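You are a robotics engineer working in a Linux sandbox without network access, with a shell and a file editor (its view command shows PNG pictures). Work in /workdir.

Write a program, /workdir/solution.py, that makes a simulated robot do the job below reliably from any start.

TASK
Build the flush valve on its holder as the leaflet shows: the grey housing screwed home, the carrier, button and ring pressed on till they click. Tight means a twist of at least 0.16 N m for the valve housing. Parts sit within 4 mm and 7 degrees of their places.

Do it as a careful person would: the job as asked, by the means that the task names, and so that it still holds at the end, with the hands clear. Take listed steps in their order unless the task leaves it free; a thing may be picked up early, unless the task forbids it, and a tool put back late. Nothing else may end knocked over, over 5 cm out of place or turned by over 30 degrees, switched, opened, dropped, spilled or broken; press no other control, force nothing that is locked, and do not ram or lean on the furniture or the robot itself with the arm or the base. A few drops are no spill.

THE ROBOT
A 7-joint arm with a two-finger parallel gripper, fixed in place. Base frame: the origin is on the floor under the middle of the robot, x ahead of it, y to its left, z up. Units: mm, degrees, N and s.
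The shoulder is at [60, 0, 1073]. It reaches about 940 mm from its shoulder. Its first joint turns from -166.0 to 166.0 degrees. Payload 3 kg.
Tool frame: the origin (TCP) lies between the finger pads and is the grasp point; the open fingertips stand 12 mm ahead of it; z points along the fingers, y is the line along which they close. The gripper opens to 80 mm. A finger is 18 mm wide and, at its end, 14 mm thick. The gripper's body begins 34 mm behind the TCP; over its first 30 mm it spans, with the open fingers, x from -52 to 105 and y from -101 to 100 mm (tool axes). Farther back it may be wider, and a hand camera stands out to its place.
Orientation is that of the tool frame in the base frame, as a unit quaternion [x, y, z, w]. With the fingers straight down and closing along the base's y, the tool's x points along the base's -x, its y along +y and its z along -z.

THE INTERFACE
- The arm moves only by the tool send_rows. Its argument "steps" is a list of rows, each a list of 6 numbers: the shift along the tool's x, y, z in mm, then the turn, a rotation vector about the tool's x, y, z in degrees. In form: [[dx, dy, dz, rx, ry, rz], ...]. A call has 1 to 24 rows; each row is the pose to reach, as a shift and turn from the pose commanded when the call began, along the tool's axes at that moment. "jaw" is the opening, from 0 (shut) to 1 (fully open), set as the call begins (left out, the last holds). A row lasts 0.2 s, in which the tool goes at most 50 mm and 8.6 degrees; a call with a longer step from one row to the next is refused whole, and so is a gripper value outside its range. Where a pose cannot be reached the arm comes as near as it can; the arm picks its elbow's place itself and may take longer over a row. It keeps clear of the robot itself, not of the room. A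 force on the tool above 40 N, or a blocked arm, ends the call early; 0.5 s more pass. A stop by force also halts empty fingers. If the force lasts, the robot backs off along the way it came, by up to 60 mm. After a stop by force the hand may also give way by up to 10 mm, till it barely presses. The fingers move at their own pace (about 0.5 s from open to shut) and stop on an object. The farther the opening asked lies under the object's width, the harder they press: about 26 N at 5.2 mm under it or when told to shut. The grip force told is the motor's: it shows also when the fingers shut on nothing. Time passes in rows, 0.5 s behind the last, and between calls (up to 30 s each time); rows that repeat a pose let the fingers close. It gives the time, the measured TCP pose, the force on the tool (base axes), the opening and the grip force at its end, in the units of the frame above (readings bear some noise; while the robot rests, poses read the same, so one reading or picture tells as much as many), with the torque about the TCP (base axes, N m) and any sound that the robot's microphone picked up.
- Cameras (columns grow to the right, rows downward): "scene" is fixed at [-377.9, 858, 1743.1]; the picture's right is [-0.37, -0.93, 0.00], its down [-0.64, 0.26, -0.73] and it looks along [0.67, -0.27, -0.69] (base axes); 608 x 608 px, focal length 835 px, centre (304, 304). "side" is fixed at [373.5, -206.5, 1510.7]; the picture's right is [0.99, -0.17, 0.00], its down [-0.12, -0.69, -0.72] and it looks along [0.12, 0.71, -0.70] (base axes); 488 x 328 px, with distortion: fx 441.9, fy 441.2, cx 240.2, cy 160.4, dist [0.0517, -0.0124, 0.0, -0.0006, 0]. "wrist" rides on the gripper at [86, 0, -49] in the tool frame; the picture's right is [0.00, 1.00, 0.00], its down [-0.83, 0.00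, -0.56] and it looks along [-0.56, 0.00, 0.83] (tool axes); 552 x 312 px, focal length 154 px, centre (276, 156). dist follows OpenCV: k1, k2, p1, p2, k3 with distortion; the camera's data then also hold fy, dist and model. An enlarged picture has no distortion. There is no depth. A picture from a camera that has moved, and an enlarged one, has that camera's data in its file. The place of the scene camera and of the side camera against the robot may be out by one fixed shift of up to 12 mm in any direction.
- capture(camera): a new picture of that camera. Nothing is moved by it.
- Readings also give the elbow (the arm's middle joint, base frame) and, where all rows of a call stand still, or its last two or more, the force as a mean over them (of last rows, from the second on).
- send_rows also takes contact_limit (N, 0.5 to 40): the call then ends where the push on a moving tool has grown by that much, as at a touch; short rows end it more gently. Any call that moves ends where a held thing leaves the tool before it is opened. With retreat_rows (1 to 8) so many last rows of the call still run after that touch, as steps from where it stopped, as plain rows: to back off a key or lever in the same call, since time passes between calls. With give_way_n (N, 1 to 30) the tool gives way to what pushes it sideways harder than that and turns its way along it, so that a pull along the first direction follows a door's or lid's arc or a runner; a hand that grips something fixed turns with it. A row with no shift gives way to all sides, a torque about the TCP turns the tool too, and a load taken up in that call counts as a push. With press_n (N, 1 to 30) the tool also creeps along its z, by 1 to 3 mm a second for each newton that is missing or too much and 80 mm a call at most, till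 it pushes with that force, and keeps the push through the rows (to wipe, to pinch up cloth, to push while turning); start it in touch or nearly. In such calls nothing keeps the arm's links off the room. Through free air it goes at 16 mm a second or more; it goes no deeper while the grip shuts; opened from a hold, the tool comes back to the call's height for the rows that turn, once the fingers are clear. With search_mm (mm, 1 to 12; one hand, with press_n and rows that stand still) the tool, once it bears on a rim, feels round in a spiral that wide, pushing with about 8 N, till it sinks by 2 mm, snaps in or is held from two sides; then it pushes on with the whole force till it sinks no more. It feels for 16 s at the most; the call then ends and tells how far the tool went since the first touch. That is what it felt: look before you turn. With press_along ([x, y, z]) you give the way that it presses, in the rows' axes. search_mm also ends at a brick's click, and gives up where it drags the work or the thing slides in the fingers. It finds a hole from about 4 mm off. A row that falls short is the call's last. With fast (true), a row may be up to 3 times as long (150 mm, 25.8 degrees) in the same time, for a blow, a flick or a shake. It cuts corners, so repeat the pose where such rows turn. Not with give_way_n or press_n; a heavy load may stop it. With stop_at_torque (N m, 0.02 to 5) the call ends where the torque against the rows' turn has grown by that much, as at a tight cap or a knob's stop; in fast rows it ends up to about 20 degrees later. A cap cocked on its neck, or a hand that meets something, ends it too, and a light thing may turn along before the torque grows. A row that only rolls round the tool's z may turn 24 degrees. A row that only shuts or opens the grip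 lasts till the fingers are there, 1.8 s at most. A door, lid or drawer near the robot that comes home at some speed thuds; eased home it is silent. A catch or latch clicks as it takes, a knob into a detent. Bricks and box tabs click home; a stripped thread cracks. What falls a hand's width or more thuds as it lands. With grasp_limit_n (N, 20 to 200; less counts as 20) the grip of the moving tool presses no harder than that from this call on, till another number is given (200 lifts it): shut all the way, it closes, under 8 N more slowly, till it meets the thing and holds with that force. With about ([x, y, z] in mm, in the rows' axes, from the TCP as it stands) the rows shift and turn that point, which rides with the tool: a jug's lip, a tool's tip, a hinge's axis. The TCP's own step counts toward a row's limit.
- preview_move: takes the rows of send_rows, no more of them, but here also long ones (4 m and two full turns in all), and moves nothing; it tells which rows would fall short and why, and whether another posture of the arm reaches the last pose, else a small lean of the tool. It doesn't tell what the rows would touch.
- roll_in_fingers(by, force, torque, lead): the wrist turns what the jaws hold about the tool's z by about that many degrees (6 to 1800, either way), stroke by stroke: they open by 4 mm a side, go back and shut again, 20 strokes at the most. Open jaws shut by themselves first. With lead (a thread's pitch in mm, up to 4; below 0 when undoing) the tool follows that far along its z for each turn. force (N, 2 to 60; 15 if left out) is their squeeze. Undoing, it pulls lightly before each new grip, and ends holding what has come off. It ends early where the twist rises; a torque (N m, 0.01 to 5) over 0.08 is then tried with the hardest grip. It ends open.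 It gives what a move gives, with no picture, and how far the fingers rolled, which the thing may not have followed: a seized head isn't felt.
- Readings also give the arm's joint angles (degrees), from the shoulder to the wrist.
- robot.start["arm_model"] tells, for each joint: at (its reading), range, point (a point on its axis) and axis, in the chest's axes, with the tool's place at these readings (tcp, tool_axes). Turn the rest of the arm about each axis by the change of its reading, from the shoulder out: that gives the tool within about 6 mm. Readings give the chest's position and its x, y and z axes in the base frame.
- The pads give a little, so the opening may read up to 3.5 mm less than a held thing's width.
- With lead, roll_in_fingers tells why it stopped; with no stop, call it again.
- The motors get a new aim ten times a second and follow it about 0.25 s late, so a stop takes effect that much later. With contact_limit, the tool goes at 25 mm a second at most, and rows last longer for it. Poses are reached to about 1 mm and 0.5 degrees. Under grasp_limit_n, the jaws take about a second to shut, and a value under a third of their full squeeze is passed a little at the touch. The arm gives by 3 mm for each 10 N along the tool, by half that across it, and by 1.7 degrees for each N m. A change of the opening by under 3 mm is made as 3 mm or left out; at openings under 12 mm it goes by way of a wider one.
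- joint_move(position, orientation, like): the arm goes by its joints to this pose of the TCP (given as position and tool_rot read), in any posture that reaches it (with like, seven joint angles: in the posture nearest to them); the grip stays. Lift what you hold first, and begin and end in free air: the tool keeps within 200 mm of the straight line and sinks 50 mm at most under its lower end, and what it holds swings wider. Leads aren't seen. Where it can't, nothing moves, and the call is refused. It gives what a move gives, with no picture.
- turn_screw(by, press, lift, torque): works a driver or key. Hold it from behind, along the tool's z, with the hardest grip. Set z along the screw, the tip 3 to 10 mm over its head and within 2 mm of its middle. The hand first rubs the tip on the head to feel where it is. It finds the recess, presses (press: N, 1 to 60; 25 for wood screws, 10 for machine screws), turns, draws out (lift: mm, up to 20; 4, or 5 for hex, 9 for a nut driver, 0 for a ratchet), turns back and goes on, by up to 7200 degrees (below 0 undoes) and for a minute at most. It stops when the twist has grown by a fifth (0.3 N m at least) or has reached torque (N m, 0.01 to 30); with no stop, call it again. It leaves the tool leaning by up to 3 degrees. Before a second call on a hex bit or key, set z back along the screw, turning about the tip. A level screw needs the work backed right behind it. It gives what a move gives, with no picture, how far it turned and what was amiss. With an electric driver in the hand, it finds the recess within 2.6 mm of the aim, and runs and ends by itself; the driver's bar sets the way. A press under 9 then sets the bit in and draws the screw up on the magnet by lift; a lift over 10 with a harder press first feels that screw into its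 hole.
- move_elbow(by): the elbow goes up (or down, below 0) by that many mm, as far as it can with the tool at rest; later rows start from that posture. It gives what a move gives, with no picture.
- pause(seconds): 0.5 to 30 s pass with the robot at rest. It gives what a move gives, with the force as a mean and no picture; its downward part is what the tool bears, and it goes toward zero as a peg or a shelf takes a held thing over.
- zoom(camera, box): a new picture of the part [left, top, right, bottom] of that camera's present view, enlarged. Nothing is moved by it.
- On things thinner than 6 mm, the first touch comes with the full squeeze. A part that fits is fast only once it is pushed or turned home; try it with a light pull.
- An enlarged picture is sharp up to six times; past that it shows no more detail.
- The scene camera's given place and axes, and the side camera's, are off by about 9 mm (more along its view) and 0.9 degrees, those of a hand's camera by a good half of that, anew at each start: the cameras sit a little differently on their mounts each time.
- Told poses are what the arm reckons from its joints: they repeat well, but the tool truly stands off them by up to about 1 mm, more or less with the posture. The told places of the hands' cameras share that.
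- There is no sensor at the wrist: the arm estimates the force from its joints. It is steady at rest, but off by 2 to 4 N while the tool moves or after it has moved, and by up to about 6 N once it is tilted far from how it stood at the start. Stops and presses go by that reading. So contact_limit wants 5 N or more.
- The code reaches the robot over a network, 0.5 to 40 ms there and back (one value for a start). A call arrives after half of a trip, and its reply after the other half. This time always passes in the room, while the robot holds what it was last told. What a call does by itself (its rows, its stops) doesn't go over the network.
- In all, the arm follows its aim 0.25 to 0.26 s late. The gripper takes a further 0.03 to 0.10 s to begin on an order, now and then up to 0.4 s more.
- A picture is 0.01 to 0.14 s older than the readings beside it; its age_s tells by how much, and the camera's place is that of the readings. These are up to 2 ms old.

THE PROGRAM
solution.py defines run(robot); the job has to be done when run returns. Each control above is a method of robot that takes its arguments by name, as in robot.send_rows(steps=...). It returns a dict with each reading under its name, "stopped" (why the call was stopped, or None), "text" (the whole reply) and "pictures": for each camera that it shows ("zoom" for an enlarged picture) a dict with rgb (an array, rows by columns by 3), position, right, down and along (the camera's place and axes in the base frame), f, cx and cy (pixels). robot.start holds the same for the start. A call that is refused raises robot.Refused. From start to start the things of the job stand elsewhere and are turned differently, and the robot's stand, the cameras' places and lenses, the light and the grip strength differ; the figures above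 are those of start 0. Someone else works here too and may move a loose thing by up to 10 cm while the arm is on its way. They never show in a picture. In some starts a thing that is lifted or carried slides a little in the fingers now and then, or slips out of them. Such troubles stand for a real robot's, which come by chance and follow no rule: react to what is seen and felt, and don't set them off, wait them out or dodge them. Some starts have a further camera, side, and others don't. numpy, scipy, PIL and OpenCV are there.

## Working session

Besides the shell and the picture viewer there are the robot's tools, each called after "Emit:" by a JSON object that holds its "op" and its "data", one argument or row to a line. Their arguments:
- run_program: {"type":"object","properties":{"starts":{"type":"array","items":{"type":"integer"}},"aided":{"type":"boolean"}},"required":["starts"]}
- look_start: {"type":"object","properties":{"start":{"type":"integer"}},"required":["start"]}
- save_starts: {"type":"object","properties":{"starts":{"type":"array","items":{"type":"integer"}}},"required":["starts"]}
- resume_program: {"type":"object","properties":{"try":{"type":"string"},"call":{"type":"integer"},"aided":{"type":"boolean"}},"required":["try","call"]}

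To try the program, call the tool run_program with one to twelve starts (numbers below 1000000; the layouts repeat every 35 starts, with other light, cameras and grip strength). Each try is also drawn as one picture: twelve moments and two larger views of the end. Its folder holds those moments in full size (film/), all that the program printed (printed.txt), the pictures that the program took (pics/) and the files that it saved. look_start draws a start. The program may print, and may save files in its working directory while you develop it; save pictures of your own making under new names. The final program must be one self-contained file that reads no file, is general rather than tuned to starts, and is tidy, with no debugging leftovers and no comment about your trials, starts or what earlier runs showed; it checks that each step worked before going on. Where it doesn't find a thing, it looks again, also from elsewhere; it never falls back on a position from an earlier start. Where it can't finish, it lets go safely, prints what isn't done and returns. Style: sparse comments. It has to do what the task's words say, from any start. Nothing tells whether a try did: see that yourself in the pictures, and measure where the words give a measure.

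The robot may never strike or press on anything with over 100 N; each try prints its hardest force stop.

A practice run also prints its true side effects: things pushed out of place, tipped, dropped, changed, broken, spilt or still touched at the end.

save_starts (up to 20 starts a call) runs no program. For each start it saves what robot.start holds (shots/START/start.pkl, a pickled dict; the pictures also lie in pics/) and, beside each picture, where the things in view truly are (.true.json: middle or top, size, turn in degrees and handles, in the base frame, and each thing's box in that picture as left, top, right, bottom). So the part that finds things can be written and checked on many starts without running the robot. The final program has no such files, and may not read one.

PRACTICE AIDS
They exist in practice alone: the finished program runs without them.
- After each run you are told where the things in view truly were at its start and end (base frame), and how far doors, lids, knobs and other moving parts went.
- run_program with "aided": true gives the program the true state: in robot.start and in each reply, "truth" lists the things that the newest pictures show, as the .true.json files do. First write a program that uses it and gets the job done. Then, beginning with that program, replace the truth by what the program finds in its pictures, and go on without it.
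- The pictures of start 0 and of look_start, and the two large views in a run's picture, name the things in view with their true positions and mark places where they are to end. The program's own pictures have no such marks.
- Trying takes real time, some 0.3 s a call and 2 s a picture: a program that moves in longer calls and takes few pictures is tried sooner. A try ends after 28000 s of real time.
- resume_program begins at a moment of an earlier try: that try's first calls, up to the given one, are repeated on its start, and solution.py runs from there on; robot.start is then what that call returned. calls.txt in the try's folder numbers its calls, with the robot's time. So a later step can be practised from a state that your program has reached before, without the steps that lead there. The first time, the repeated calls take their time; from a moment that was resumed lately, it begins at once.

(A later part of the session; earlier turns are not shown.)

```bash
cd /workdir && cat src/c_survey.py src/f_look.py
```

```text
# ---------------------------------------------------------------- finding things

def ramp(x, low, high):
    return np.clip((x - low) / (high - low), 0, 1)


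def busy(view):
    """How far the picture has edges of all directions round each pixel, as the bare table and its rim have not."""
    tensor = edge_tensor(view.log)
    slope = np.sqrt(tensor[..., :1] + tensor[..., 2:]) + 1e-6
    xx, xy, yy = cv2.split(cv2.GaussianBlur(tensor / slope ** 2 * ramp(slope, 0.015, 0.04), (0, 0), 5))
    return ramp((xx + yy) / 2 - np.hypot((xx - yy) / 2, xy), 0.03, 0.2)


def colours(view, table_colour):
    """For each colour, how much each pixel has it; judged against the table's colour."""
    d = view.log - table_colour.astype(np.float32)
    a, b, light = d[..., 0] - d[..., 1], d[..., 2] - d[..., 1], d.mean(2)
    table = 1 - ramp(np.hypot(a, b), 0.06, 0.12)
    small = cv2.resize(np.dstack([light * table, table]), None, fx=0.125, fy=0.125, interpolation=cv2.INTER_AREA)
    around = cv2.resize(cv2.GaussianBlur(small, (0, 0), 6), light.shape[::-1])
    light = light - around[..., 0] / (around[..., 1] + 0.003)
    blue = ramp(b - a, 0.4, 0.6)
    plain = ramp(b - a, 0.04, 0.14) * (1 - ramp(b - a, 0.5, 0.7)) * ramp(a + b, -0.4, -0.2)
    return {'table': table, 'busy': busy(view), 'red': ramp(a, 0.35, 0.55), 'green': ramp(-a - b, 0.35, 0.6), 'blue': blue,
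            'dark': plain * ramp(-light, -0.1, 0.15), 'grey': plain * ramp(b - a, 0.12, 0.26),
            'white': plain * ramp(light, -0.25, 0.05)}


def sign_of(name):
    """What gives the part away, whichever side is up."""
    return 'busy' if name in CHROME else SHAPES[name].colour


def grid(centre, reach, step, height):
    x, y = np.meshgrid(*[np.arange(c - reach, c + reach + 1, step) for c in centre[:2]])
    return np.stack([x, y, np.full_like(x, height)], -1)


def peaks(score, places, apart, count):
    """Indices of the best scores whose places lie apart."""
    chosen = []
    for i in np.argsort(-score)[:3000]:
        if len(chosen) < count and all(np.linalg.norm(places[i] - places[k]) > apart for k in chosen):
            chosen.append(i)
    return chosen


def rectangle(length, width, step):
    x, y = np.meshgrid(np.linspace(-0.5, 0.5, int(length / step) + 2), np.linspace(-0.5, 0.5, int(width / step) + 2))
    return x.ravel() * length, y.ravel() * width


def leaflet_points(edge, yaw, along, up):
    """Points of the leaflet's board, whose lower edge has its middle at edge and which leans back toward yaw."""
    back, slope = heading(yaw), unit(vec(*LEAFLET[1:]))
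    return edge + along[:, None] * np.cross(UP, back) + up[:, None] * (slope[0] * back + slope[1] * UP)


LEAFLET = (420, 190, 265)
BLOCK = (140, 110, 18)


class Survey:
    """Wide pictures of the table, and what they show."""

    def __init__(self, views, table, table_colour):
        self.views, self.table = views, table
        self.colours = [colours(view, table_colour) for view in views]
        self.open = []
        for view in views:
            u, v = np.meshgrid(np.arange(0, view.size[0], 8), np.arange(0, view.size[1], 8))
            covered = view.behind_hand(view.on_plane(np.dstack([u, v]), table)).astype(np.uint8)
            self.open.append(1 - cv2.resize(covered, view.rgb.shape[1::-1]).astype(np.float32))

    def cover(self, points):
        """Takes the pixels of a known thing out of the search."""
        for view, mask in zip(self.views, self.open):
            hull = cv2.convexHull(np.clip(view.project(points), -9999, 9999).astype(np.int32))
            cv2.polylines(cv2.fillConvexPoly(mask, hull, 0), [hull], True, 0, 8)

    def sample(self, k, colour, points):
        """The colour's amount at the points in view k, and how far each is seen there."""
        view = self.views[k]
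        uv = view.project(points)
        seen = lookup(self.open[k], uv) * ((uv > 0) & (uv < view.size - 1)).all(-1)
        return lookup(self.colours[k][colour], uv) * seen, seen

    def amount(self, colour, points, views=None):
        pairs = [self.sample(k, colour, points) for k in views or range(len(self.views))]
        return sum(a.sum(-1) for a, _ in pairs) / (sum(s.sum(-1) for _, s in pairs) + 0.2 * points.shape[-2])

    def table_outline(self, centre):
        points = grid(centre, 900, 10, self.table)
        mask = (self.amount('table', points[..., None, :]) > 0.4).astype(np.uint8)
        mask = cv2.morphologyEx(mask, cv2.MORPH_OPEN, np.ones((5, 5), np.uint8))
        labels = cv2.connectedComponents(mask)[1]
        largest = np.bincount(labels[mask > 0]).argmax()
        return cv2.convexHull(points[labels == largest][:, :2].astype(np.float32))[:, 0]

    def leaflet(self, centre, facing):
        """The middle of the leaflet's lower edge and the way it leans, with a score."""
        width, height = LEAFLET[0], np.hypot(*LEAFLET[1:])
        along, up = np.linspace(-0.46, 0.46, 8) * width, np.linspace(0.04, 0.7, 4) * height

        def score(edges, yaw, rim):
            sides = np.repeat([-1, 1], len(up))
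            inner = np.r_[along, sides * (width / 2 - rim)], np.r_[np.full(len(along), rim), up, up]
            outer = np.r_[along, sides * (width / 2 + rim)], np.r_[np.full(len(along), -rim), up, up]
            inner, outer = (edges[:, None] + leaflet_points(0, yaw, *p) for p in (inner, outer))
            return self.amount('white', inner) - self.amount('white', outer) + self.amount('table', outer[:, :8]) / 2

        edge, yaw, best = centre, facing, 0.0
        for reach, step, swing, rim in ((500, 25, np.arange(-70, 71, 7), 20), (30, 5, np.arange(-9, 10, 1.5), 6)):
            edges = grid(edge, reach, step, self.table).reshape(-1, 3)
            scores = np.array([score(edges, yaw + s, rim) for s in swing])
            i, k = np.unravel_index(scores.argmax(), scores.shape)
            edge, yaw, best = edges[k], yaw + swing[i], scores.max()
        return edge, yaw, best

    def block_yaw(self, base):
        """The way the holder's long side runs."""
        t = np.linspace(-0.45, 0.45, 12)[:, None]

        def merit(yaw):
            a, b = heading(yaw) * BLOCK[0], heading(yaw + 90) * BLOCK[1]
            points = base.foot + np.vstack([s * u / 2 + t * w for u, w in ((a, b), (b, a)) for s in (-1, 1)])
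            ways = np.repeat(unit(np.array([b, a])), 2 * len(t), 0)
            total = 0
            for view in self.views:
                uv = view.project(points)
                total += view.edge_merit(uv, unit(view.project(points + ways) - uv)[:, ::-1] * (1, -1)).mean()
            return total

        return max(np.arange(0, 180, 1.5), key=merit)

    def contrast(self, k, model, spots):
        """For the model moved to each spot: how far it has its colour in view k, and its surroundings do not."""
        shape = model.shape
        ray = unit(spots + model.middle - self.views[k].eye)
        side = unit(np.cross(model.axis, ray) + 1e-6)
        fore = np.cross(ray, side)
        half = shape.height / 2 * np.abs(fore @ model.axis)[:, None]
        end = half + shape.radius * np.abs(ray @ model.axis)[:, None] + 7
        beside = [s * (shape.radius + 7) * side + t * half * fore for s in (-1, 1) for t in (-0.7, 0, 0.7)]
        beside = (spots + model.middle)[:, None] + np.stack(beside + [end * fore, -end * fore], 1)
        inside = self.sample(k, shape.colour, spots[:, None] + model.placed(shape.paint))[0].mean(1)
        return inside * (1 - self.amount(shape.colour, beside, [k])) ** 2

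    def find(self, name, places, axes=(UP,)):
        """The part's likeliest poses with their scores, best first; its middle is over one of the places."""
        shape, found = SHAPES[name], []
        for k in range(len(self.views)):
            poses, scores = [np.zeros((0, 6))], [np.zeros(0)]
            for axis in axes:
                lift = shape.height / 2 if abs(axis[2]) > 0.5 else shape.radius
                model = Body(name, UP * lift - axis * shape.height / 2, axis)
                probes = model.placed(shape.paint[::max(len(shape.paint) // 7, 1)])
                spots = places[self.amount(shape.colour, places[:, None] + probes, [k]) > 0.14]
                if len(spots):
                    scores.append(self.contrast(k, model, spots))
                    poses.append(np.hstack([spots + model.foot, spots + model.top]))
            poses, scores = np.vstack(poses), np.concatenate(scores)
            for i in peaks(scores, poses, 25, 10):
                if scores[i] > 0.12:
                    found.append(self.judge(Body(name, poses[i, :3], poses[i, 3:] - poses[i, :3]), k))
        return sorted(found, key=lambda pair: -pair[0])

    def clues(self, name, places, outline, lost_at):
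        """Points where the part's middle may be if it lies any way, likeliest first."""
        shape, lying = SHAPES[name], [heading(h) for h in range(0, 360, 15)]
        found = self.find(name, places) + (self.find(name, places, lying) if name in LYING else [])
        found = [body.middle for score, body in sorted(found, key=lambda pair: -pair[0]) if score > 0.3]
        centre, lift = (places.min(0) + places.max(0)) / 2, min(shape.radius, shape.height) * 0.7
        points = grid(centre, np.ptp(places, axis=0).max() / 2, 4, self.table + lift)
        amount = 0
        for k, view in enumerate(self.views):
            behind = view.on_plane(view.project(points), self.table).reshape(-1, 3)
            on_table = (inset(outline, behind) > 18).reshape(points.shape[:2])
            amount = np.maximum(amount, self.sample(k, sign_of(name), points)[0] * on_table)
        amount *= cKDTree(places[:, :2]).query(points[..., :2], distance_upper_bound=5)[0] < 5
        amount = cv2.GaussianBlur(amount, (0, 0), shape.extent / 7)
        tops = (amount == cv2.dilate(amount, np.ones((5, 5)))) & (amount > 0.1)
        merit = amount[tops] / (1 + np.linalg.norm((points[tops] - lost_at)[:, :2], axis=1) / 400)
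        return found[:2] + [points[tops][i] for i in peaks(merit, points[tops], 30, 8)]

    def judge(self, body, k):
        """Settles the body on the edges of view k, and scores it by edges and colour in all views that show it."""
        body = slide([self.views[k]], search(self.views[k], body, 7, step=1.4)[0])[0]
        scores = []
        for i, view in enumerate(self.views):
            here, merit = search(view, body, 3)
            amount, seen = self.sample(i, body.shape.colour, here.placed(body.shape.paint))
            if seen.mean() > 0.7 or i == k:
                scores.append(max(merit, 0) * np.sqrt(amount.mean()))
        return (max(scores) + np.mean(scores)) / 2, body


def right_way_round(view, housing):
    """The housing, with its foot at the end that has the windows."""
    toward = view.eye - housing.middle
    toward = unit(toward - (toward @ housing.axis) * housing.axis)
    phi = np.linspace(-0.9, 0.9, 60)[:, None]
    wall = housing.shape.radius * (np.cos(phi) * toward + np.sin(phi) * np.cross(housing.axis, toward))
    lower, upper = (np.mean([np.abs(np.diff(lookup(view.log, view.project(housing.at(h) + wall)), axis=0)).sum()
                             for h in heights]) for heights in (range(22, 42, 3), range(60, 80, 3)))
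    return housing if lower > upper else housing.flipped


def slide(views, body, others=(), rise=0.01):
    """Refines a body that rests on the table: its place, and its heading if it lies."""
    lying = abs(body.axis[2]) < 0.97

    def place(x):
        return [body.turned(turn(UP * x[3]) @ body.axis, body.shape.height / 2).shifted(x[:3])]

    x, share = adjust([(view, 0, others) for view in views], place, [10, 10, rise, 10 if lying else 0.01],
                      reaches=(4, 2.5, 1.3, 0.7) if lying else (2, 1.2, 0.7))
    return place(x)[0], share


def directions(spacing):
    """Directions all round, about spacing degrees apart."""
    return [leaning(yaw, tilt) for tilt in np.linspace(0, 180, 2 * round(90 / spacing) + 1)
            for yaw in np.linspace(0, 360, int(360 / spacing * np.sin(np.radians(tilt))) + 1, endpoint=False)]


def meeting(views, points):
    """The place nearest to the lines of sight, each from a view to its point."""
    rays = [unit(point - view.eye) for view, point in zip(views, points)]
    planes = [np.eye(3) - np.outer(ray, ray) + 1e-4 * np.eye(3) for ray in rays]
    return np.linalg.solve(sum(planes), sum(plane @ point for plane, point in zip(planes, points)))


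def any_pose(views, name, point, others, table, table_colour):
    """The pose of a part that lies any way with its middle near the point, from several close views; and a score.

    It tries poses that rest on the table, and poses anywhere that the views agree on."""
    shape, resting, free = SHAPES[name], [], []
    grain, half = shape.extent / (32 if name in CHROME else 22), shape.height / 2
    small = [view.coarse(max(grain * view.f / np.linalg.norm(point - view.eye), 1)) for view in views]
    shifts = lattice(13 + shape.extent / 3, 1.3 * grain)
    for axis in directions(13):
        if axis[2] > -0.1 or name not in EITHER_WAY_UP:
            body = Body(name, point - half * axis, axis)
            if point[2] < table + 80:
                body = body.shifted((table - body.skin[:, 2].min()) * UP)
            merit = np.array([merits(view, body, shifts, others) for view in small])
            resting.append((merit.mean(0).max(), body.shifted(shifts[merit.mean(0).argmax()])))
            seen = body.middle + shifts[merit.argmax(1)]
            middle = meeting(views, seen)
            stray = np.mean([np.linalg.norm(np.cross(middle - p, unit(middle - view.eye))) for view, p in zip(views, seen)])
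            free.append((merit.max(1).mean() - 0.02 * stray / grain, body.shifted(middle - body.middle)))
    marks, poses = [colours(view, table_colour)[shape.colour] for view in views], []
    for _, body in [pair for guesses in (resting, free) for pair in sorted(guesses, key=lambda pair: -pair[0])[:6]]:
        body = fit(small, body, others, (9, 9, 9), 12, pivot=half, reaches=(3 * grain, 2 * grain, grain))[0]
        body, share = fit(views, body, others, (3, 3, 3), 4, pivot=half)
        if abs(body.axis[2]) > 0.97:
            plumb, plumb_share = fit(views, body.turned(np.sign(body.axis[2]) * UP, half), others, (3, 3, 3))
            if plumb_share > share - 0.06:
                body, share = plumb, plumb_share
        if name == 'housing':
            body = right_way_round(views[0], body)
        paint = body.placed(shape.paint)
        shown = [lookup(mark, view.project(paint))[view.shows(paint, [body] * (name in CHROME) + others)]
                 for mark, view in zip(marks, views)]
        bare, whole = (sum(len(view.outline(body, hiding)[0]) for view in views) for hiding in (others, ()))
        painted = np.mean(np.r_[0.7, np.concatenate(shown)])
        score = share ** 2 * (3 + painted) / 4 if name in CHROME else share * np.sqrt(painted)
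        score *= np.sqrt(min(1.3 * bare / (whole + 1), 1))
        sunk = body.skin[:, 2].min() < table - 3 or any(other.contains(body.skin).mean() > 0.1 for other in others)
        poses.append((score * (not sunk), body))
    return max(poses, key=lambda pair: pair[0])


def inset(outline, points):
    """How far the points lie inside a convex outline."""
    sides = np.roll(outline, -1, 0) - outline
    inward = unit(sides[:, ::-1] * (-1, 1))
    inward *= np.sign(((outline.mean(0) - outline) * inward).sum(1))[:, None]
    return (points[:, :2] @ inward.T - (outline * inward).sum(1)).min(1)


# ---------------------------------------------------------------- knowing the table

def up_to(yaw, reach=180, step=15):
    """Headings round yaw, each with a small cost for straying from it."""
    return [(abs(d) / 10, yaw + d) for d in np.arange(-reach, reach + 1, step)]


class Lookout:
    """Finds the holder, the leaflet and the parts, and learns how the camera sits on the hand."""

    def __init__(self, arm):
        self.arm, self.room = arm, arm.room
        self.sights = []
        self.colour = self.outline = self.board = None

    def toward(self, point):
        return bearing(point - self.arm.chain.shoulder)

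    def out_at(self, toward, radius):
        return flat(self.arm.chain.shoulder) + radius * heading(toward) + self.room.table * UP

    def overview(self, toward, radius=470, turned=0):
        tcp = self.out_at(toward, radius) + 370 * UP
        self.arm.go([(cost, [(tcp, hand(yaw))]) for cost, yaw in up_to(toward + 180 + turned, 30)], 80)
        return self.arm.panorama()

    def places(self, step, margin):
        points = grid(self.arm.chain.shoulder, 1000, step, self.room.table).reshape(-1, 3)
        points = points[np.linalg.norm(points - self.arm.chain.shoulder, axis=1) < 1020]
        points = points[inset(self.outline, points) > margin]
        if self.board is not None:
            points = points[cKDTree(self.board[:, :2]).query(points[:, :2], distance_upper_bound=12)[0] > 12]
        return points

    def explore(self):
        scene = self.arm.robot.start['pictures']['scene']
        eye, along = vec(*scene['position']), vec(*scene['along'])
        aim = self.toward(eye + along * (self.room.table - eye[2]) / along[2])
        for aside in (0, 25, -25, 60, -60):
            views = [self.overview(aim + aside)]
            base = self.find_holder(views[0], aim + aside)
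            if base is not None and self.calibrate(base, HIGH_VIEWS):
                break
        else:
            raise Mishap('the holder was not found')
        toward = self.toward(self.room.built['base'].foot)
        views += [self.overview(toward + aside) for aside in (-24, 24)]
        self.map_furniture(Survey(views, self.room.table, self.colour), toward)
        self.find_parts(views)
        self.search_table(self.room.built['base'].foot)
        self.calibrate(self.room.built['base'], CLOSE_VIEWS)

    def missing(self):
        return [name for name in ORDER if name not in self.room.loose and name not in self.room.built]

    def search_table(self, point):
        """Looks from one place after another, round the point, till no part is missing."""
        room, tried = self.room, []
        radius = np.clip(np.linalg.norm(flat(point - self.arm.chain.shoulder)) - 70, 400, 640)
        try:
            for aside, radius, turned in [(0, radius, 0), *VANTAGES]:
                if not self.missing():
                    break
                room.unexplored = TALLEST
                survey = self.survey([self.overview(self.toward(point) + aside, radius, turned)])
                for name in sorted(self.missing(), key=PLAINEST_FIRST.index):
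                    room.unexplored = max(2 * SHAPES[other].extent for other in self.missing())
                    clues = (clue for clue in survey.clues(name, self.free_places(name), self.outline, point)
                             if all(other != name or np.linalg.norm(clue - old) > 14 for other, old in tried))
                    for clue in islice(clues, 4):
                        tried.append((name, clue))
                        if self.locate(name, clue):
                            survey.cover(room.loose[name].skin)
                            break
        finally:
            room.unexplored = 0.0

    def locate(self, name, point):
        """Looks closely at a point from three sides; puts the part into the room if it lies there."""
        arm, room, extent = self.arm, self.room, SHAPES[name].extent
        views, yaws, reach = [], [], 13 + extent / 3
        for _ in range(3):
            options = []
            for yaw, lift, (tilt, ahead) in product(range(0, 360, 20), range(0, 241, 40), ((0, 10), (0, -50), (25, 0))):
                apart = min([angle(heading(yaw), heading(other)) for other in yaws] + [90])
                tcp = point + lift * UP - hand(yaw, tilt) @ vec(ahead, 0, 60 + extent)
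                if apart > 35:
                    hidden = any(body.hides(point[None], tcp + hand(yaw, tilt) @ EYE)[0] for body in room.built.values())
                    cost = (90 - apart) / 3 + lift / 8 + (tilt - ahead) / 10 + 30 * hidden
                    options.append((cost, [(tcp, hand(yaw, tilt))], yaw))
            choice = room.choose(options, hand_boxes(arm.width), room.cloud(), arm.q)
            if choice is not None:
                arm.travel(choice[1])
                arm.rest()
                yaws.append(choice[0][2])
                views.append(arm.close_up(Body(name, point), extent + reach - SHAPES[name].radius, -extent, extent))
        if len(views) < 2:
            return False
        score, body = any_pose(views, name, point, room.bodies(), room.table, self.colour)
        if score > 0.58:
            room.loose[name] = body
        return score > 0.58

    def forget_moved(self, survey, names):
        """Takes out of the room those parts whose places the views show bare."""
        for body in [body for body in self.room.loose.values() if body.name in names]:
            paint, others = body.placed(body.shape.paint), self.room.bodies(body.name)
            signs = [survey.amount(sign_of(body.name), paint, [k]) > 0.2 or search(view, body, 4, others)[1] > 0.45
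                     for k, view in enumerate(survey.views)
                     if view.shows(paint, others).mean() > 0.9 and np.linalg.norm(body.middle - view.eye) < 600]
            if signs and not any(signs):
                del self.room.loose[body.name]

    def check_around(self):
        """Makes sure that the tall parts in view stand where they stood."""
        tall = [name for name in ('pipe', 'housing', 'blue') if name in self.room.loose]
        if tall:
            self.forget_moved(Survey([self.arm.view(self.arm.capture())], self.room.table, self.colour), tall)
        for name in tall:
            if name not in self.room.loose:
                raise Mishap(f'the {LABELS[name]} is not where it was')

    def find_holder(self, view, toward):
        centre = self.out_at(toward, 620)
        self.colour = np.median(lookup(view.log, view.project(grid(centre, 150, 8, centre[2]).reshape(-1, 3))), 0)
        survey = Survey([view], self.room.table, self.colour)
        self.map_furniture(survey, toward)
        found = survey.find('base', self.places(5, 50) + BLOCK[2] * UP)
        return found[0][1] if found and found[0][0] > 0.5 else None

    def map_furniture(self, survey, toward):
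        """The table's outline, the leaflet and, once the base is known, the block under it."""
        centre = self.out_at(toward, 620)
        self.outline = survey.table_outline(centre)
        edge, yaw, score = survey.leaflet(self.out_at(toward, 750), toward)
        self.room.fixed, self.board = [], None
        if score > 0.6:
            height = np.hypot(*LEAFLET[1:])
            along, up = rectangle(LEAFLET[0] + 10, height + 6, 12)
            self.board = leaflet_points(edge, yaw, along, up + height / 2)
            self.room.fixed.append(self.board)
            survey.cover(self.board)
        if 'base' in self.room.built:
            base = self.room.built['base']
            yaw = survey.block_yaw(base)
            for length, width, depth in ((*BLOCK[:2], 0), (*BLOCK[:2], 10), (BLOCK[0] + 44, 24, 12)):
                x, y = rectangle(length, width, 10)
                self.room.fixed.append(base.foot + np.outer(x, heading(yaw)) + np.outer(y, heading(yaw + 90)) - depth * UP)

    def calibrate(self, base, poses):
        """Looks at the base from several sides; solves for its place and the camera's mount together."""
        first = not self.sights
        for turned, tilt, at in poses:
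            options = [(cost + abs(tilt - t) / 2, [(base.at(24) + lift * UP - hand(yaw, t) @ vec(*at), hand(yaw, t))])
                       for cost, yaw in up_to(self.toward(base.foot) + 180 + turned, 60)
                       for t in {tilt, tilt / 2} for lift in (0, 30, 60)]
            self.arm.go([(cost + option[0][0][2] / 8, option) for cost, option in options], 80)
            self.arm.rest()
            view = self.arm.close_up(base, 28 if first else 6)
            seen, merit = search(view, base, 30 if first else 5, self.room.loose.values(), step=1.2)
            if merit > 0.4:
                self.sights.append((view, slide([view], seen, self.room.loose.values())[0]))
        if len(self.sights) < 3:
            self.sights = []
            return False
        views = [view for view, _ in self.sights]
        if first:
            base = self.agree(base)
        x, share = adjust([(view, 0, self.room.loose.values()) for view in views], lambda x: [base.shifted(x)],
                          [20, 20, 20 if len(views) > 4 else 2], [8, 8, 8, 1, 1, 1])
        self.room.built['base'] = base.shifted(x)
        self.room.table = self.room.built['base'].foot[2] - BLOCK[2]
        for name, body in self.room.loose.items():
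            self.room.loose[name] = body.shifted(x[2] * UP)
        return share > 0.6

    def agree(self, base):
        """A first mount and base that put the base where each view alone found it."""
        marks = hoops([(36, 8), (2, 70)], 40)
        spread = vec(30, 30, 2, 8, 8, 8, 1, 1, 1)

        def misses(x):
            return np.concatenate([x / spread] + [
                (view.project(base.shifted(x[:3]).placed(marks), x[3:]) - view.project(seen.placed(marks))).ravel()
                * 200 / view.f for view, seen in self.sights])

        x = least_squares(misses, np.zeros(9), loss='soft_l1').x
        self.arm.mount[:] = x[3:]
        return base.shifted(x[:3])

    def survey(self, views):
        """A survey of the views, with the known things that are still there left out of it."""
        survey = Survey(views, self.room.table, self.colour)
        self.forget_moved(survey, ORDER)
        for points in [body.skin for body in self.room.bodies()] + [self.board] * (self.board is not None):
            survey.cover(points)
        return survey

    def free_places(self, name):
        places = self.places(2.5 if name in CHROME else 5, 5)
        for other in self.room.bodies():
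            places = places[np.linalg.norm((places - other.middle)[:, :2], axis=1) > other.shape.radius + 8]
        return places

    def find_parts(self, views):
        """Puts into the room the parts that the views show as they were laid out: upright, the housing lying."""
        survey = self.survey(views)
        for name in PLAINEST_FIRST:
            axes = [heading(h) for h in range(0, 360, 15)] if name == 'housing' else [UP]
            score, body = (survey.find(name, self.free_places(name), axes) + [(0, None)])[0]
            if score > (0.33 if name == 'button' else 0.48):
                if name == 'housing':
                    body = right_way_round(min(views, key=lambda v: np.linalg.norm(v.eye - body.middle)), body)
                self.room.loose[name] = body
                survey.cover(body.skin)


# Views of the base: the camera's heading against facing the robot, the hand's tilt, the base's place in the tool frame.
HIGH_VIEWS = [(0, 0, (0, 0, 160)), (-85, 0, (60, 0, 160)), (85, 0, (-10, 0, 160)), (160, 0, (50, 30, 160))]
CLOSE_VIEWS = [(160, 35, (20, 0, 90)), (85, 0, (20, 0, 75)), (60, 40, (0, 0, 90)), (0, 0, (0, 0, 75)), (-75, 40, (0, 0, 90))]
# Further overviews: degrees aside, distance from the shoulder, the camera's heading against facing the robot.
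VANTAGES = [(-28, 560, 25), (28, 560, -25), (-55, 500, 25), (55, 500, -25), (0, 380, 0), (-20, 700, 60), (20, 700, -60)]
PLAINEST_FIRST = ['blue', 'green', 'seal', 'housing', 'pipe', 'carrier', 'ring', 'button']
ORDER = ['seal', 'pipe', 'blue', 'housing', 'green', 'carrier', 'button', 'ring']
```

```bash
cd /workdir && cat dbg.py dbg_job.py; ls runs | tail -5; ls runs/029*; cat ed.py
```

```text
import pickle, time, traceback, sys
np.set_printoptions(precision=2,suppress=True,linewidth=200)
SAVE=[]; LOG=open('log.txt','w'); T0=time.time(); STATE={}
def log(*a): print(f"[{STATE.get('t',0):.0f}s {time.time()-T0:.0f}r #{STATE.get('n',0)}]",*a,file=LOG,flush=True)
def keep(tag,v,**kw):
    SAVE.append(dict(tag=tag,rgb=v.rgb,f=v.f,cx=v.centre[0]+.5,cy=v.centre[1]+.5,tcp=v.tcp,axes=v.axes,width=v.width,mount=v.mount.copy(),**kw)); return v
def dump(): pickle.dump(SAVE,open('views.pkl','wb'))
class Spy:
    def __init__(s,r): s.r=r; s.start=r.start; s.Refused=r.Refused
    def __getattr__(s,k):
        f=getattr(s.r,k)
        def g(**kw):
            try: r=f(**kw)
            except Exception as e: log('REFUSED',k,str(e)[:200]); raise
            STATE['n']=STATE.get('n',0)+1; STATE['t']=r.get('t',STATE.get('t',0))
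            if 'truth' in r: STATE['truth']=r['truth']
            if 'position' in r and k not in('zoom','capture'):
                STATE['r']=r
                ex={a:b for a,b in r.items() if a.startswith('out of reach') or a=='heard'}
                if r.get('stopped') or ex: log('   !',k,r['position'],r['joint angles'],(r.get('stopped') or '')[:130],str(ex)[:200])
            return r
        return g
_cu=Arm.close_up
def close_up(self,body,margin,low=0.0,high=None): return keep(body.name+':'+sys._getframe(1).f_code.co_name,_cu(self,body,margin,low,high),foot=body.foot,axis=body.axis,q=self.q,n=STATE.get('n'))
Arm.close_up=close_up
_pa=Arm.panorama
def panorama(self): return keep('pano',_pa(self))
Arm.panorama=panorama


NAMES={'valve seal':'seal','overflow pipe':'pipe','large float':'blue','small float':'green','valve housing':'housing','button carrier':'carrier','half flush button':'button','full flush ring':'ring'}
import builtins
def print(*a,**k):
    if 'file' in k: return builtins.print(*a,**k)
    log('PRINT',*a); builtins.print(*a)
def wrap(cls,name,show):
    f=getattr(cls,name)
    def g(self,*a,**k):
        r=f(self,*a,**k); log(name,*show(self,r,*a,**k)); return r
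    setattr(cls,name,g)
_fit=fit
def fit(*a,**k):
    r=_fit(*a,**k); STATE['share']=round(r[1],2); return r
_slide=slide
def slide(*a,**k):
    r=_slide(*a,**k); STATE['share']=round(r[1],2); return r
wrap(Lookout,'explore',lambda s,r:('mount',s.arm.mount,'base',s.room.built['base'].foot,{n:b.middle[:2].round().tolist() for n,b in s.room.loose.items()}))
wrap(Lookout,'search_table',lambda s,r,*a:(s.missing(),{n:(b.middle.round().tolist(),b.axis.round(1).tolist()) for n,b in s.room.loose.items() if abs(b.axis[2])<.999 or b.axis[2]<0}))
wrap(Lookout,'locate',lambda s,r,n,p:(n,p,r,STATE.get('pose')))
_ap=any_pose
def any_pose(*a):
    r=_ap(*a); STATE['pose']=(len(a[0]),round(float(r[0]),2),r[1].middle,r[1].axis); return r
_shut=Arm.shut
def shut(self,*a,**k):
    f=self.force; _shut(self,*a,**k)
    if np.abs(np.r_[f,self.force]).max()>8: log('shut force',f,self.force)
Arm.shut=shut
wrap(Job,'sight',lambda s,r,b,reach:(b.name,r.middle,'moved',r.middle-b.middle,STATE['share']))
wrap(Job,'grasp',lambda s,r,n:(n,'direct',r,'w',s.arm.width,'ff',s.arm.squeeze,'tilt %.0f'%angle(s.arm.axes[:,2],-UP),s.arm.q))
wrap(Job,'check_load',lambda s,r:(s.arm.load.name,s.arm.load.foot,s.arm.load.axis*57.3,STATE['share'],'w',s.arm.width))
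wrap(Job,'aim',lambda s,r,n:(n,r-s.level(0),STATE['share']))
wrap(Job,'inspect',lambda s,r,n,*a:(n,r,STATE['share'],s.room.built[n].foot-s.level(0) if r is not None else ''))
wrap(Job,'press',lambda s,r,*a:(a,round(r,2),s.arm.clicks))
wrap(Job,'housing_height',lambda s,r:(round(r,2),STATE['share']))
wrap(Job,'set_down',lambda s,r:(s.arm.tcp,))
_lower=Job.lower; _nudge=Arm.nudge; TRACE=[]
def nudge(self,shift):
    r=_nudge(self,shift); TRACE.append('%.1f:%.0f'%(self.held.foot[2] if self.load else self.tcp[2]-12,self.force[2])); return r
Arm.nudge=nudge
def lower(self,*a,**k):
    TRACE.clear(); p=self.arm.tcp
    try: return _lower(self,*a,**k)
    finally: log('lower',' '.join(TRACE),'drift',(self.arm.tcp-p)[:2],'F',self.arm.force)
Job.lower=lower
_run=run
def run(robot):
    try: _run(Spy(robot))
    except Exception: log(traceback.format_exc()); builtins.print(traceback.format_exc()[-600:])
    dump()
029_start3
029_start4
029_start45
029_start47
029_start49
runs/029_start16:
calls.txt
film
film.png
log.txt
pics
printed.txt
solution.py
views.pkl

runs/029_start17:
calls.txt
film
film.png
log.txt
pics
printed.txt
solution.py
views.pkl

runs/029_start19:
calls.txt
film
film.png
log.txt
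pics
printed.txt
solution.py
views.pkl

runs/029_start3:
calls.txt
film
film.png
log.txt
pics
printed.txt
solution.py
views.pkl

runs/029_start4:
calls.txt
film
film.png
log.txt
pics
printed.txt
solution.py
views.pkl

runs/029_start45:
calls.txt
film
film.png
log.txt
pics
printed.txt
solution.py
views.pkl

runs/029_start47:
calls.txt
film
film.png
log.txt
pics
printed.txt
solution.py
views.pkl

runs/029_start49:
calls.txt
film
film.png
log.txt
pics
printed.txt
solution.py
views.pkl
def edit(p,*pairs):
    s=open(p).read()
    for a,b in pairs:
        if isinstance(a,tuple):
            i=s.index(a[0]); j=s.index(a[1],i); s=s[:i]+b+s[j:]
        else:
            assert a in s,a
            s=s.replace(a,b)
    open(p,'w').write(s)
```

```bash
cd /workdir && for d in runs/02[0-9]_*; do n=$(grep -c "left the tool" $d/log.txt 2>/dev/null); echo "== $d slips=$n $(tail -1 $d/log.txt | cut -c1-80) | $(grep -c 'is built' $d/printed.txt)"; grep -E "left the tool|slipped" $d/log.txt | cut -c1-150; done 2>/dev/null | head -150
```

```text
== runs/020_start1 slips=0 [844s 759r #714] PRINT The flush valve is built. | 1
== runs/020_start2 slips=0 [1104s 975r #975] PRINT The flush valve is built. | 1
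== runs/020_start3 slips=0 [937s 848r #816] PRINT The flush valve is built. | 1
== runs/020_start4 slips=1 [1333s 1002r #1327] PRINT the large float could not be fitted. Not done: large f | 0
[115s 85r #106]    ! send_rows [153.8, 835.3, 939.9] [85.7, 51.8, -3.1, 66.7, 3.3, 37.7, -1.4] stopped in row 6: the held thing left the tool; the com
[115s 85r #106] PRINT large float: the large float slipped out of the fingers
== runs/021_start4 slips=0  | 0
== runs/022_start35 slips=0 [357s 246r #324] PRINT green [166.0, 720.0, 761.0] 90 | 0
[315s 218r #282] PRINT ('pipe', 0, 90) the overflow pipe slipped out of the fingers
== runs/022_start36 slips=0 [360s 252r #349] PRINT pipe [711.0, 264.0, 757.0] 93 | 0
== runs/022_start37 slips=0 [298s 222r #297] PRINT blue [540.0, 436.0, 760.0] 180 | 0
== runs/022_start38 slips=0 [353s 242r #322] PRINT ('green', 0, 90) a move was cut short: stopped in row 8:  | 0
== runs/023_start36 slips=1 [1012s 898r #854] PRINT The flush valve is built. | 1
[338s 300r #304] PRINT large float: the large float slipped out of the fingers
[846s 752r #716]    ! send_rows [689.0, 337.8, 904.0] [30.8, 39.6, -3.3, 85.4, 2.9, 55.3, 58.7] stopped in row 6: the held thing left the tool; the co
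[846s 752r #716] PRINT ring: the ring slipped out of the fingers
[906s 795r #764] PRINT ring: the ring slipped out of the fingers
== runs/023_start38 slips=0  | 0
[133s 102r #108] PRINT carrier: the carrier slipped out of the fingers
== runs/023_start43 slips=0 [1085s 925r #910] PRINT The flush valve is built. | 1
[330s 298r #293] PRINT housing: the housing slipped out of the fingers
[705s 571r #579] PRINT carrier: the carrier slipped out of the fingers
== runs/023_start45 slips=0 [1234s 1029r #995] PRINT The flush valve is built. | 1
[337s 296r #291] PRINT large float: the large float slipped out of the fingers
[918s 757r #737] PRINT button: the button slipped out of the fingers
[1124s 925r #905] PRINT ring: the ring slipped out of the fingers
== runs/024_start12 slips=0 [1083s 1017r #873] PRINT The flush valve is built. | 1
== runs/024_start13 slips=1 [1034s 888r #869] PRINT The flush valve is built. | 1
[171s 150r #147]    ! send_rows [249.9, 571.8, 913.8] [63.9, 20.9, 7.8, 115.1, -2.5, 44.5, 78.2] stopped in row 5: the held thing left the tool; the c
[171s 150r #147] PRINT seal: the seal slipped out of the fingers
[501s 407r #436] PRINT housing: the housing slipped out of the fingers
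== runs/024_start15 slips=3 [1012s 856r #836] PRINT The flush valve is built. | 1
[122s 110r #107]    ! send_rows [788.8, 333.7, 915.4] [27.2, 55.5, -0.9, 57.4, -11.1, 61.7, 66.7] stopped in row 6: the held thing left the tool; the 
[122s 110r #107] PRINT ring: the ring slipped out of the fingers
[199s 161r #164]    ! send_rows [724.7, 230.0, 914.1] [33.1, 36.7, -14.1, 91.1, -4.4, 51.3, 84.7] stopped in row 6: the held thing left the tool; the 
[199s 161r #164] PRINT ring: the ring slipped out of the fingers
[395s 313r #330]    ! send_rows [398.2, 567.9, 948.9] [52.4, 27.0, 7.8, 99.7, -4.2, 53.8, -137.7] stopped in row 6: the held thing left the tool; the 
[395s 313r #330] PRINT overflow pipe: the overflow pipe slipped out of the fingers
== runs/024_start4 slips=1 [879s 717r #706] set_down [604.2 200.7 804.1] | 0
[109s 101r #96]    ! send_rows [153.7, 835.7, 822.5] [80.8, 67.3, 3.9, 53.5, 2.6, 42.1, -18.8] stopped in row 5: the held thing left the tool; the com
[109s 101r #96] PRINT large float: the large float slipped out of the fingers
== runs/024_start5 slips=1 [1086s 922r #913] PRINT The flush valve is built. | 1
[443s 364r #388]    ! send_rows [719.6, 186.8, 821.3] [12.8, 42.5, 3.5, 94.1, -3.7, 43.7, -57.8] stopped in row 5: the held thing left the tool; the c
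[443s 364r #388] PRINT large float: the large float slipped out of the fingers
== runs/024_start6 slips=0 [900s 809r #762] PRINT The flush valve is built. | 1
== runs/024_start7 slips=0 [1054s 930r #857] PRINT The flush valve is built. | 1
== runs/024_start9 slips=0 [869s 768r #706] PRINT The flush valve is built. | 1
== runs/025_start11 slips=0 [960s 810r #806] PRINT The flush valve is built. | 1
[215s 145r #191] PRINT seal: the seal slipped out of the fingers
== runs/025_start14 slips=0 [846s 701r #712] PRINT The flush valve is built. | 1
[231s 183r #212] PRINT overflow pipe: the overflow pipe slipped out of the fingers
[587s 409r #475] PRINT small float: the small float slipped out of the fingers
== runs/025_start16 slips=0 [1243s 820r #856] PRINT while leaving: the arm finds no way there | 0
[172s 132r #146] PRINT button: the button slipped out of the fingers
== runs/025_start17 slips=0 [152s 111r #127] PRINT the seal could not be fitted. Not done: seal, overflow pi | 0
== runs/025_start18 slips=1 [1381s 1135r #1117] PRINT The flush valve is built. | 1
[338s 248r #290] PRINT overflow pipe: the overflow pipe slipped out of the fingers
[404s 288r #338] PRINT overflow pipe: the overflow pipe slipped out of the fingers
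[737s 526r #609] PRINT housing: the housing slipped out of the fingers
[1062s 782r #839] PRINT small float: the small float slipped out of the fingers
[1283s 1024r #1036]    ! send_rows [716.1, -4.5, 979.4] [-5.6, 23.4, 5.9, 100.5, -2.9, 55.5, -147.3] stopped in row 7: the held thing left the tool; t
[1283s 1024r #1036] PRINT ring: the ring slipped out of the fingers
== runs/025_start19 slips=5 [1196s 1086r #963] PRINT The flush valve is built. | 1
[114s 91r #98]    ! joint_move [332.5, 472.5, 913.6] [68.6, 12.9, -8.4, 127.3, 1.3, 40.6, 74.4] the held thing left the tool; the commanded pose is no
[114s 91r #98] PRINT seal: the seal slipped out of the fingers
[196s 160r #175]    ! send_rows [161.2, 674.6, 960.2] [78.6, 29.8, 3.7, 93.1, -3.1, 57.6, 76.4] stopped in row 9: the held thing left the tool; the co
[196s 160r #175] PRINT overflow pipe: the overflow pipe slipped out of the fingers
[302s 224r #263]    ! send_rows [651.6, 124.0, 912.8] [3.6, 21.2, 8.5, 115.0, -4.3, 44.1, -72.3] stopped in row 5: the held thing left the tool; the c
[302s 224r #263] PRINT overflow pipe: the overflow pipe slipped out of the fingers
[932s 806r #729]    ! send_rows [215.7, 461.9, 985.5] [73.1, -3.7, -1.8, 136.7, 0.2, 46.9, 84.3] stopped in row 3: the held thing left the tool; the c
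[932s 806r #729] PRINT carrier: the carrier slipped out of the fingers
[1100s 990r #879]    ! send_rows [541.5, 296.8, 903.6] [37.8, 16.5, -6.2, 123.9, 2.7, 39.6, -137.2] stopped in row 5: the held thing left the tool; th
[1100s 990r #879] PRINT ring: the ring slipped out of the fingers
== runs/026_start19 slips=  | 0
== runs/027_start19 slips=  | 0
== runs/028_start19 slips=  | 0
== runs/029_start16 slips=1 [1054s 1003r #891] PRINT The flush valve is built. | 1
[124s 117r #108]    ! send_rows [601.0, 396.6, 887.0] [35.3, 29.6, -0.1, 109.3, 27.9, 30.2, -67.6] stopped in row 5: the held thing left the tool; the
[124s 117r #108] PRINT large float: the large float slipped out of the fingers
== runs/029_start17 slips=1 [912s 939r #764] PRINT The flush valve is built. | 1
[736s 726r #620]    ! send_rows [535.4, 322.9, 920.3] [34.9, 15.9, -0.7, 121.5, -0.1, 42.5, 45.3] stopped in row 6: the held thing left the tool; the 
[736s 726r #620] PRINT button: the button slipped out of the fingers
== runs/029_start19 slips=2 [4573s 4653r #3358] PRINT the carrier could not be fitted. Not done: carrier, bu | 0
[171s 155r #152]    ! send_rows [293.5, 554.3, 917.7] [68.4, 19.9, -1.2, 115.9, 0.1, 43.8, -126.1] stopped in row 7: the held thing left the tool; the
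[171s 155r #152] PRINT seal: the seal slipped out of the fingers
[813s 754r #675]    ! send_rows [303.3, 473.7, 1009.3] [63.8, 1.3, -0.8, 126.7, -0.6, 51.6, -147.2] stopped in row 8: the held thing left the tool; th
[813s 754r #675] PRINT carrier: the carrier slipped out of the fingers
== runs/029_start3 slips=0 [992s 1041r #859] PRINT The flush valve is built. | 1
== runs/029_start4 slips=0 [960s 889r #813] PRINT The flush valve is built. | 1
== runs/029_start45 slips=0 [832s 865r #687] PRINT The flush valve is built. | 1
== runs/029_start47 slips=1 [1155s 1092r #975] PRINT The flush valve is built. | 1
[220s 188r #194]    ! send_rows [420.8, 654.4, 907.2] [60.3, 46.3, 1.2, 73.2, -0.8, 60.7, 60.2] stopped in row 6: the held thing left the tool; the co
[220s 188r #194] PRINT seal: the seal slipped out of the fingers
[391s 335r #351] PRINT overflow pipe: the overflow pipe slipped out of the fingers
== runs/029_start49 slips=0 [910s 971r #766] PRINT The flush valve is built. | 1
```

```bash
cd /workdir && grep -n -B12 -A8 "left the tool" runs/029_start19/log.txt | cut -c1-220 | head -60; cat runs/029_start19/printed.txt | cut -c1-300
```

```text
3-[103s 100r #93] sight button [458.73 418.52 749.7 ] moved [ 1.17 -0.75 -0.  ] 0.98
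4-[108s 103r #97] sight button [458.91 418.58 749.7 ] moved [ 0.18  0.06 -0.  ] 0.98
5-[114s 109r #103] check_load button [-0.23 -0.21 14.77] [  0.6    0.06 -57.3 ] 0.98 w 22.3
6-[114s 109r #103] grasp button direct True w 22.3 ff 29.3 tilt 0 [ 38.   31.4   7.9 120.3  -9.3  28.9 -84. ]
7-[123s 119r #109] check_load button [-0.44 -0.18 14.86] [  0.84   0.01 -57.29] 0.96 w 22.3
8-[138s 132r #124] lower 748.0:-0 747.1:1 746.1:1 744.6:0 743.5:-0 742.7:-0 741.6:-0 740.9:1 740.9:2 740.9:5 740.9:3 drift [0.2 0.2] F [0.51 0.2  2.59]
9-[141s 134r #126] search_table [] {'housing': ([481.0, 176.0, 770.0], [0.9, -0.5, 0.0])}
10-[141s 134r #126] set_down [649.3 125.6 805.7]
11-[154s 141r #137] sight seal [205.22 655.61 745.  ] moved [-1.38 -1.4   0.  ] 0.96
12-[159s 144r #141] sight seal [205.32 655.6  745.  ] moved [ 0.09 -0.01  0.  ] 0.98
13-[167s 151r #150] check_load seal [-0.55 -0.12 13.66] [  1.27   0.2  -57.29] 0.99 w 43.2
14-[167s 151r #150] grasp seal direct True w 43.2 ff 28.3 tilt 0 [  75.1   43.4    2.6   97.2   -2.5   39.8 -133.5]
15:[171s 155r #152]    ! send_rows [293.5, 554.3, 917.7] [68.4, 19.9, -1.2, 115.9, 0.1, 43.8, -126.1] stopped in row 7: the held thing left the tool; the commanded pose is now the measured one {'heard': 'thud'}
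16-[171s 155r #152] PRINT seal: the seal slipped out of the fingers
17-[208s 181r #187] locate seal [277.72 575.72 745.  ] True (3, 0.96, array([277.77, 575.46, 744.66]), array([-0., -0.,  1.]))
18-[208s 181r #187] search_table [] {'housing': ([481.0, 176.0, 770.0], [0.9, -0.5, 0.0])}
19-[223s 189r #196] sight seal [277.83 575.74 744.66] moved [0.06 0.28 0.  ] 1.0
20-[227s 191r #200] sight seal [278.05 575.66 744.66] moved [ 0.22 -0.08  0.  ] 0.98
21-[233s 196r #206] check_load seal [-0.69 -0.16 13.63] [  1.73   0.14 -57.27] 1.0 w 42.6
22-[233s 196r #206] grasp seal direct True w 42.6 ff 28.3 tilt 0 [ 75.8  36.   -6.5 111.6   7.   33.  -34.7]
23-[240s 205r #212] check_load seal [-0.57 -0.12 13.73] [ -0.7   -0.42 -57.29] 1.0 w 42.3
--
66-[747s 701r #617] sight green [368.09 260.78 754.  ] moved [ 0.92 -0.19 -0.  ] 0.96
67-[752s 704r #621] sight green [368.51 260.7  754.  ] moved [ 0.42 -0.09 -0.  ] 0.97
68-[757s 708r #627] check_load green [ 0.31 -0.08 26.55] [ -1.    -0.23 -57.29] 1.0 w 40.7
69-[757s 708r #627] grasp green direct True w 40.7 ff 29.1 tilt 0 [  40.    11.3    0.2  154.5   -1.3   14.5 -103.6]
70-[764s 715r #632] check_load green [ 0.17  0.09 26.53] [ -0.16  -0.87 -57.29] 1.0 w 40.7
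71-[767s 718r #637] aim pipe [ -1.02  -0.01 182.  ] 0.97
72-[784s 733r #649] lower 888.9:0 887.9:0 885.8:-1 884.8:-1 882.9:-0 drift [0.3 0.8] F [ 1.12 -0.45 -0.27]
73-[788s 736r #653] inspect green 0.22493323315143243 0.97 [ -1.14   0.88 112.  ]
74-[796s 741r #660] sight carrier [178.88 516.87 757.8 ] moved [ 0.89 -0.32  0.  ] 0.89
75-[800s 744r #664] sight carrier [179.04 516.92 757.8 ] moved [0.16 0.04 0.  ] 0.86
76-[808s 749r #673] check_load carrier [-0.15 -0.31 37.5 ] [  0.94   0.31 -57.29] 0.86 w 8.7
77-[808s 749r #673] grasp carrier direct True w 8.7 ff 29.0 tilt 0 [  74.3   22.6    2.5  131.    -2.5   26.5 -133.4]
78:[813s 754r #675]    ! send_rows [303.3, 473.7, 1009.3] [63.8, 1.3, -0.8, 126.7, -0.6, 51.6, -147.2] stopped in row 8: the held thing left the tool; the commanded pose is now the measured one {'heard': 'thud'}
79-[813s 754r #675] PRINT carrier: the carrier slipped out of the fingers
80-[814s 754r #676]    ! pause [303.3, 473.6, 1009.3] [63.8, 1.2, -0.8, 126.8, -0.7, 51.5, -147.1]  {'heard': 'thud, thud, thud'}
81-[819s 761r #685] inspect carrier None 0.35 
82-[835s 789r #699] locate carrier [332.93 473.53 941.  ] False (3, 0.28, array([332.79, 458.9 , 936.62]), array([ 0.9 ,  0.44, -0.06]))
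83-[875s 837r #727] locate carrier [273.  525.3 759.2] False (3, 0.23, array([281.09, 521.01, 766.34]), array([-0.69,  0.71,  0.17]))
84-[905s 873r #744] locate carrier [385.  413.3 759.2] False (3, 0.15, array([393.99, 429.49, 768.06]), array([ 0.64, -0.57, -0.51]))
85-[948s 921r #774] locate carrier [221.  377.3 759.2] False (3, 0.08, array([207.83, 368.35, 779.54]), array([-0.33, -0.8 ,  0.5 ]))
86-[988s 966r #803] locate carrier [-207.51  850.78  757.8 ] False (2, 0.45, array([-210.61,  859.91,  883.37]), array([-0.69,  0.72, -0.09]))
seal: the seal slipped out of the fingers
carrier: the carrier slipped out of the fingers
carrier: it is nowhere to be seen
carrier: it is nowhere to be seen
carrier: it is nowhere to be seen
carrier: it is nowhere to be seen
carrier: it is nowhere to be seen
carrier: it is nowhere to be seen
carrier: it is nowhere to be seen
carrier: it is nowhere to be seen
the carrier could not be fitted. Not done: carrier, button, ring
```

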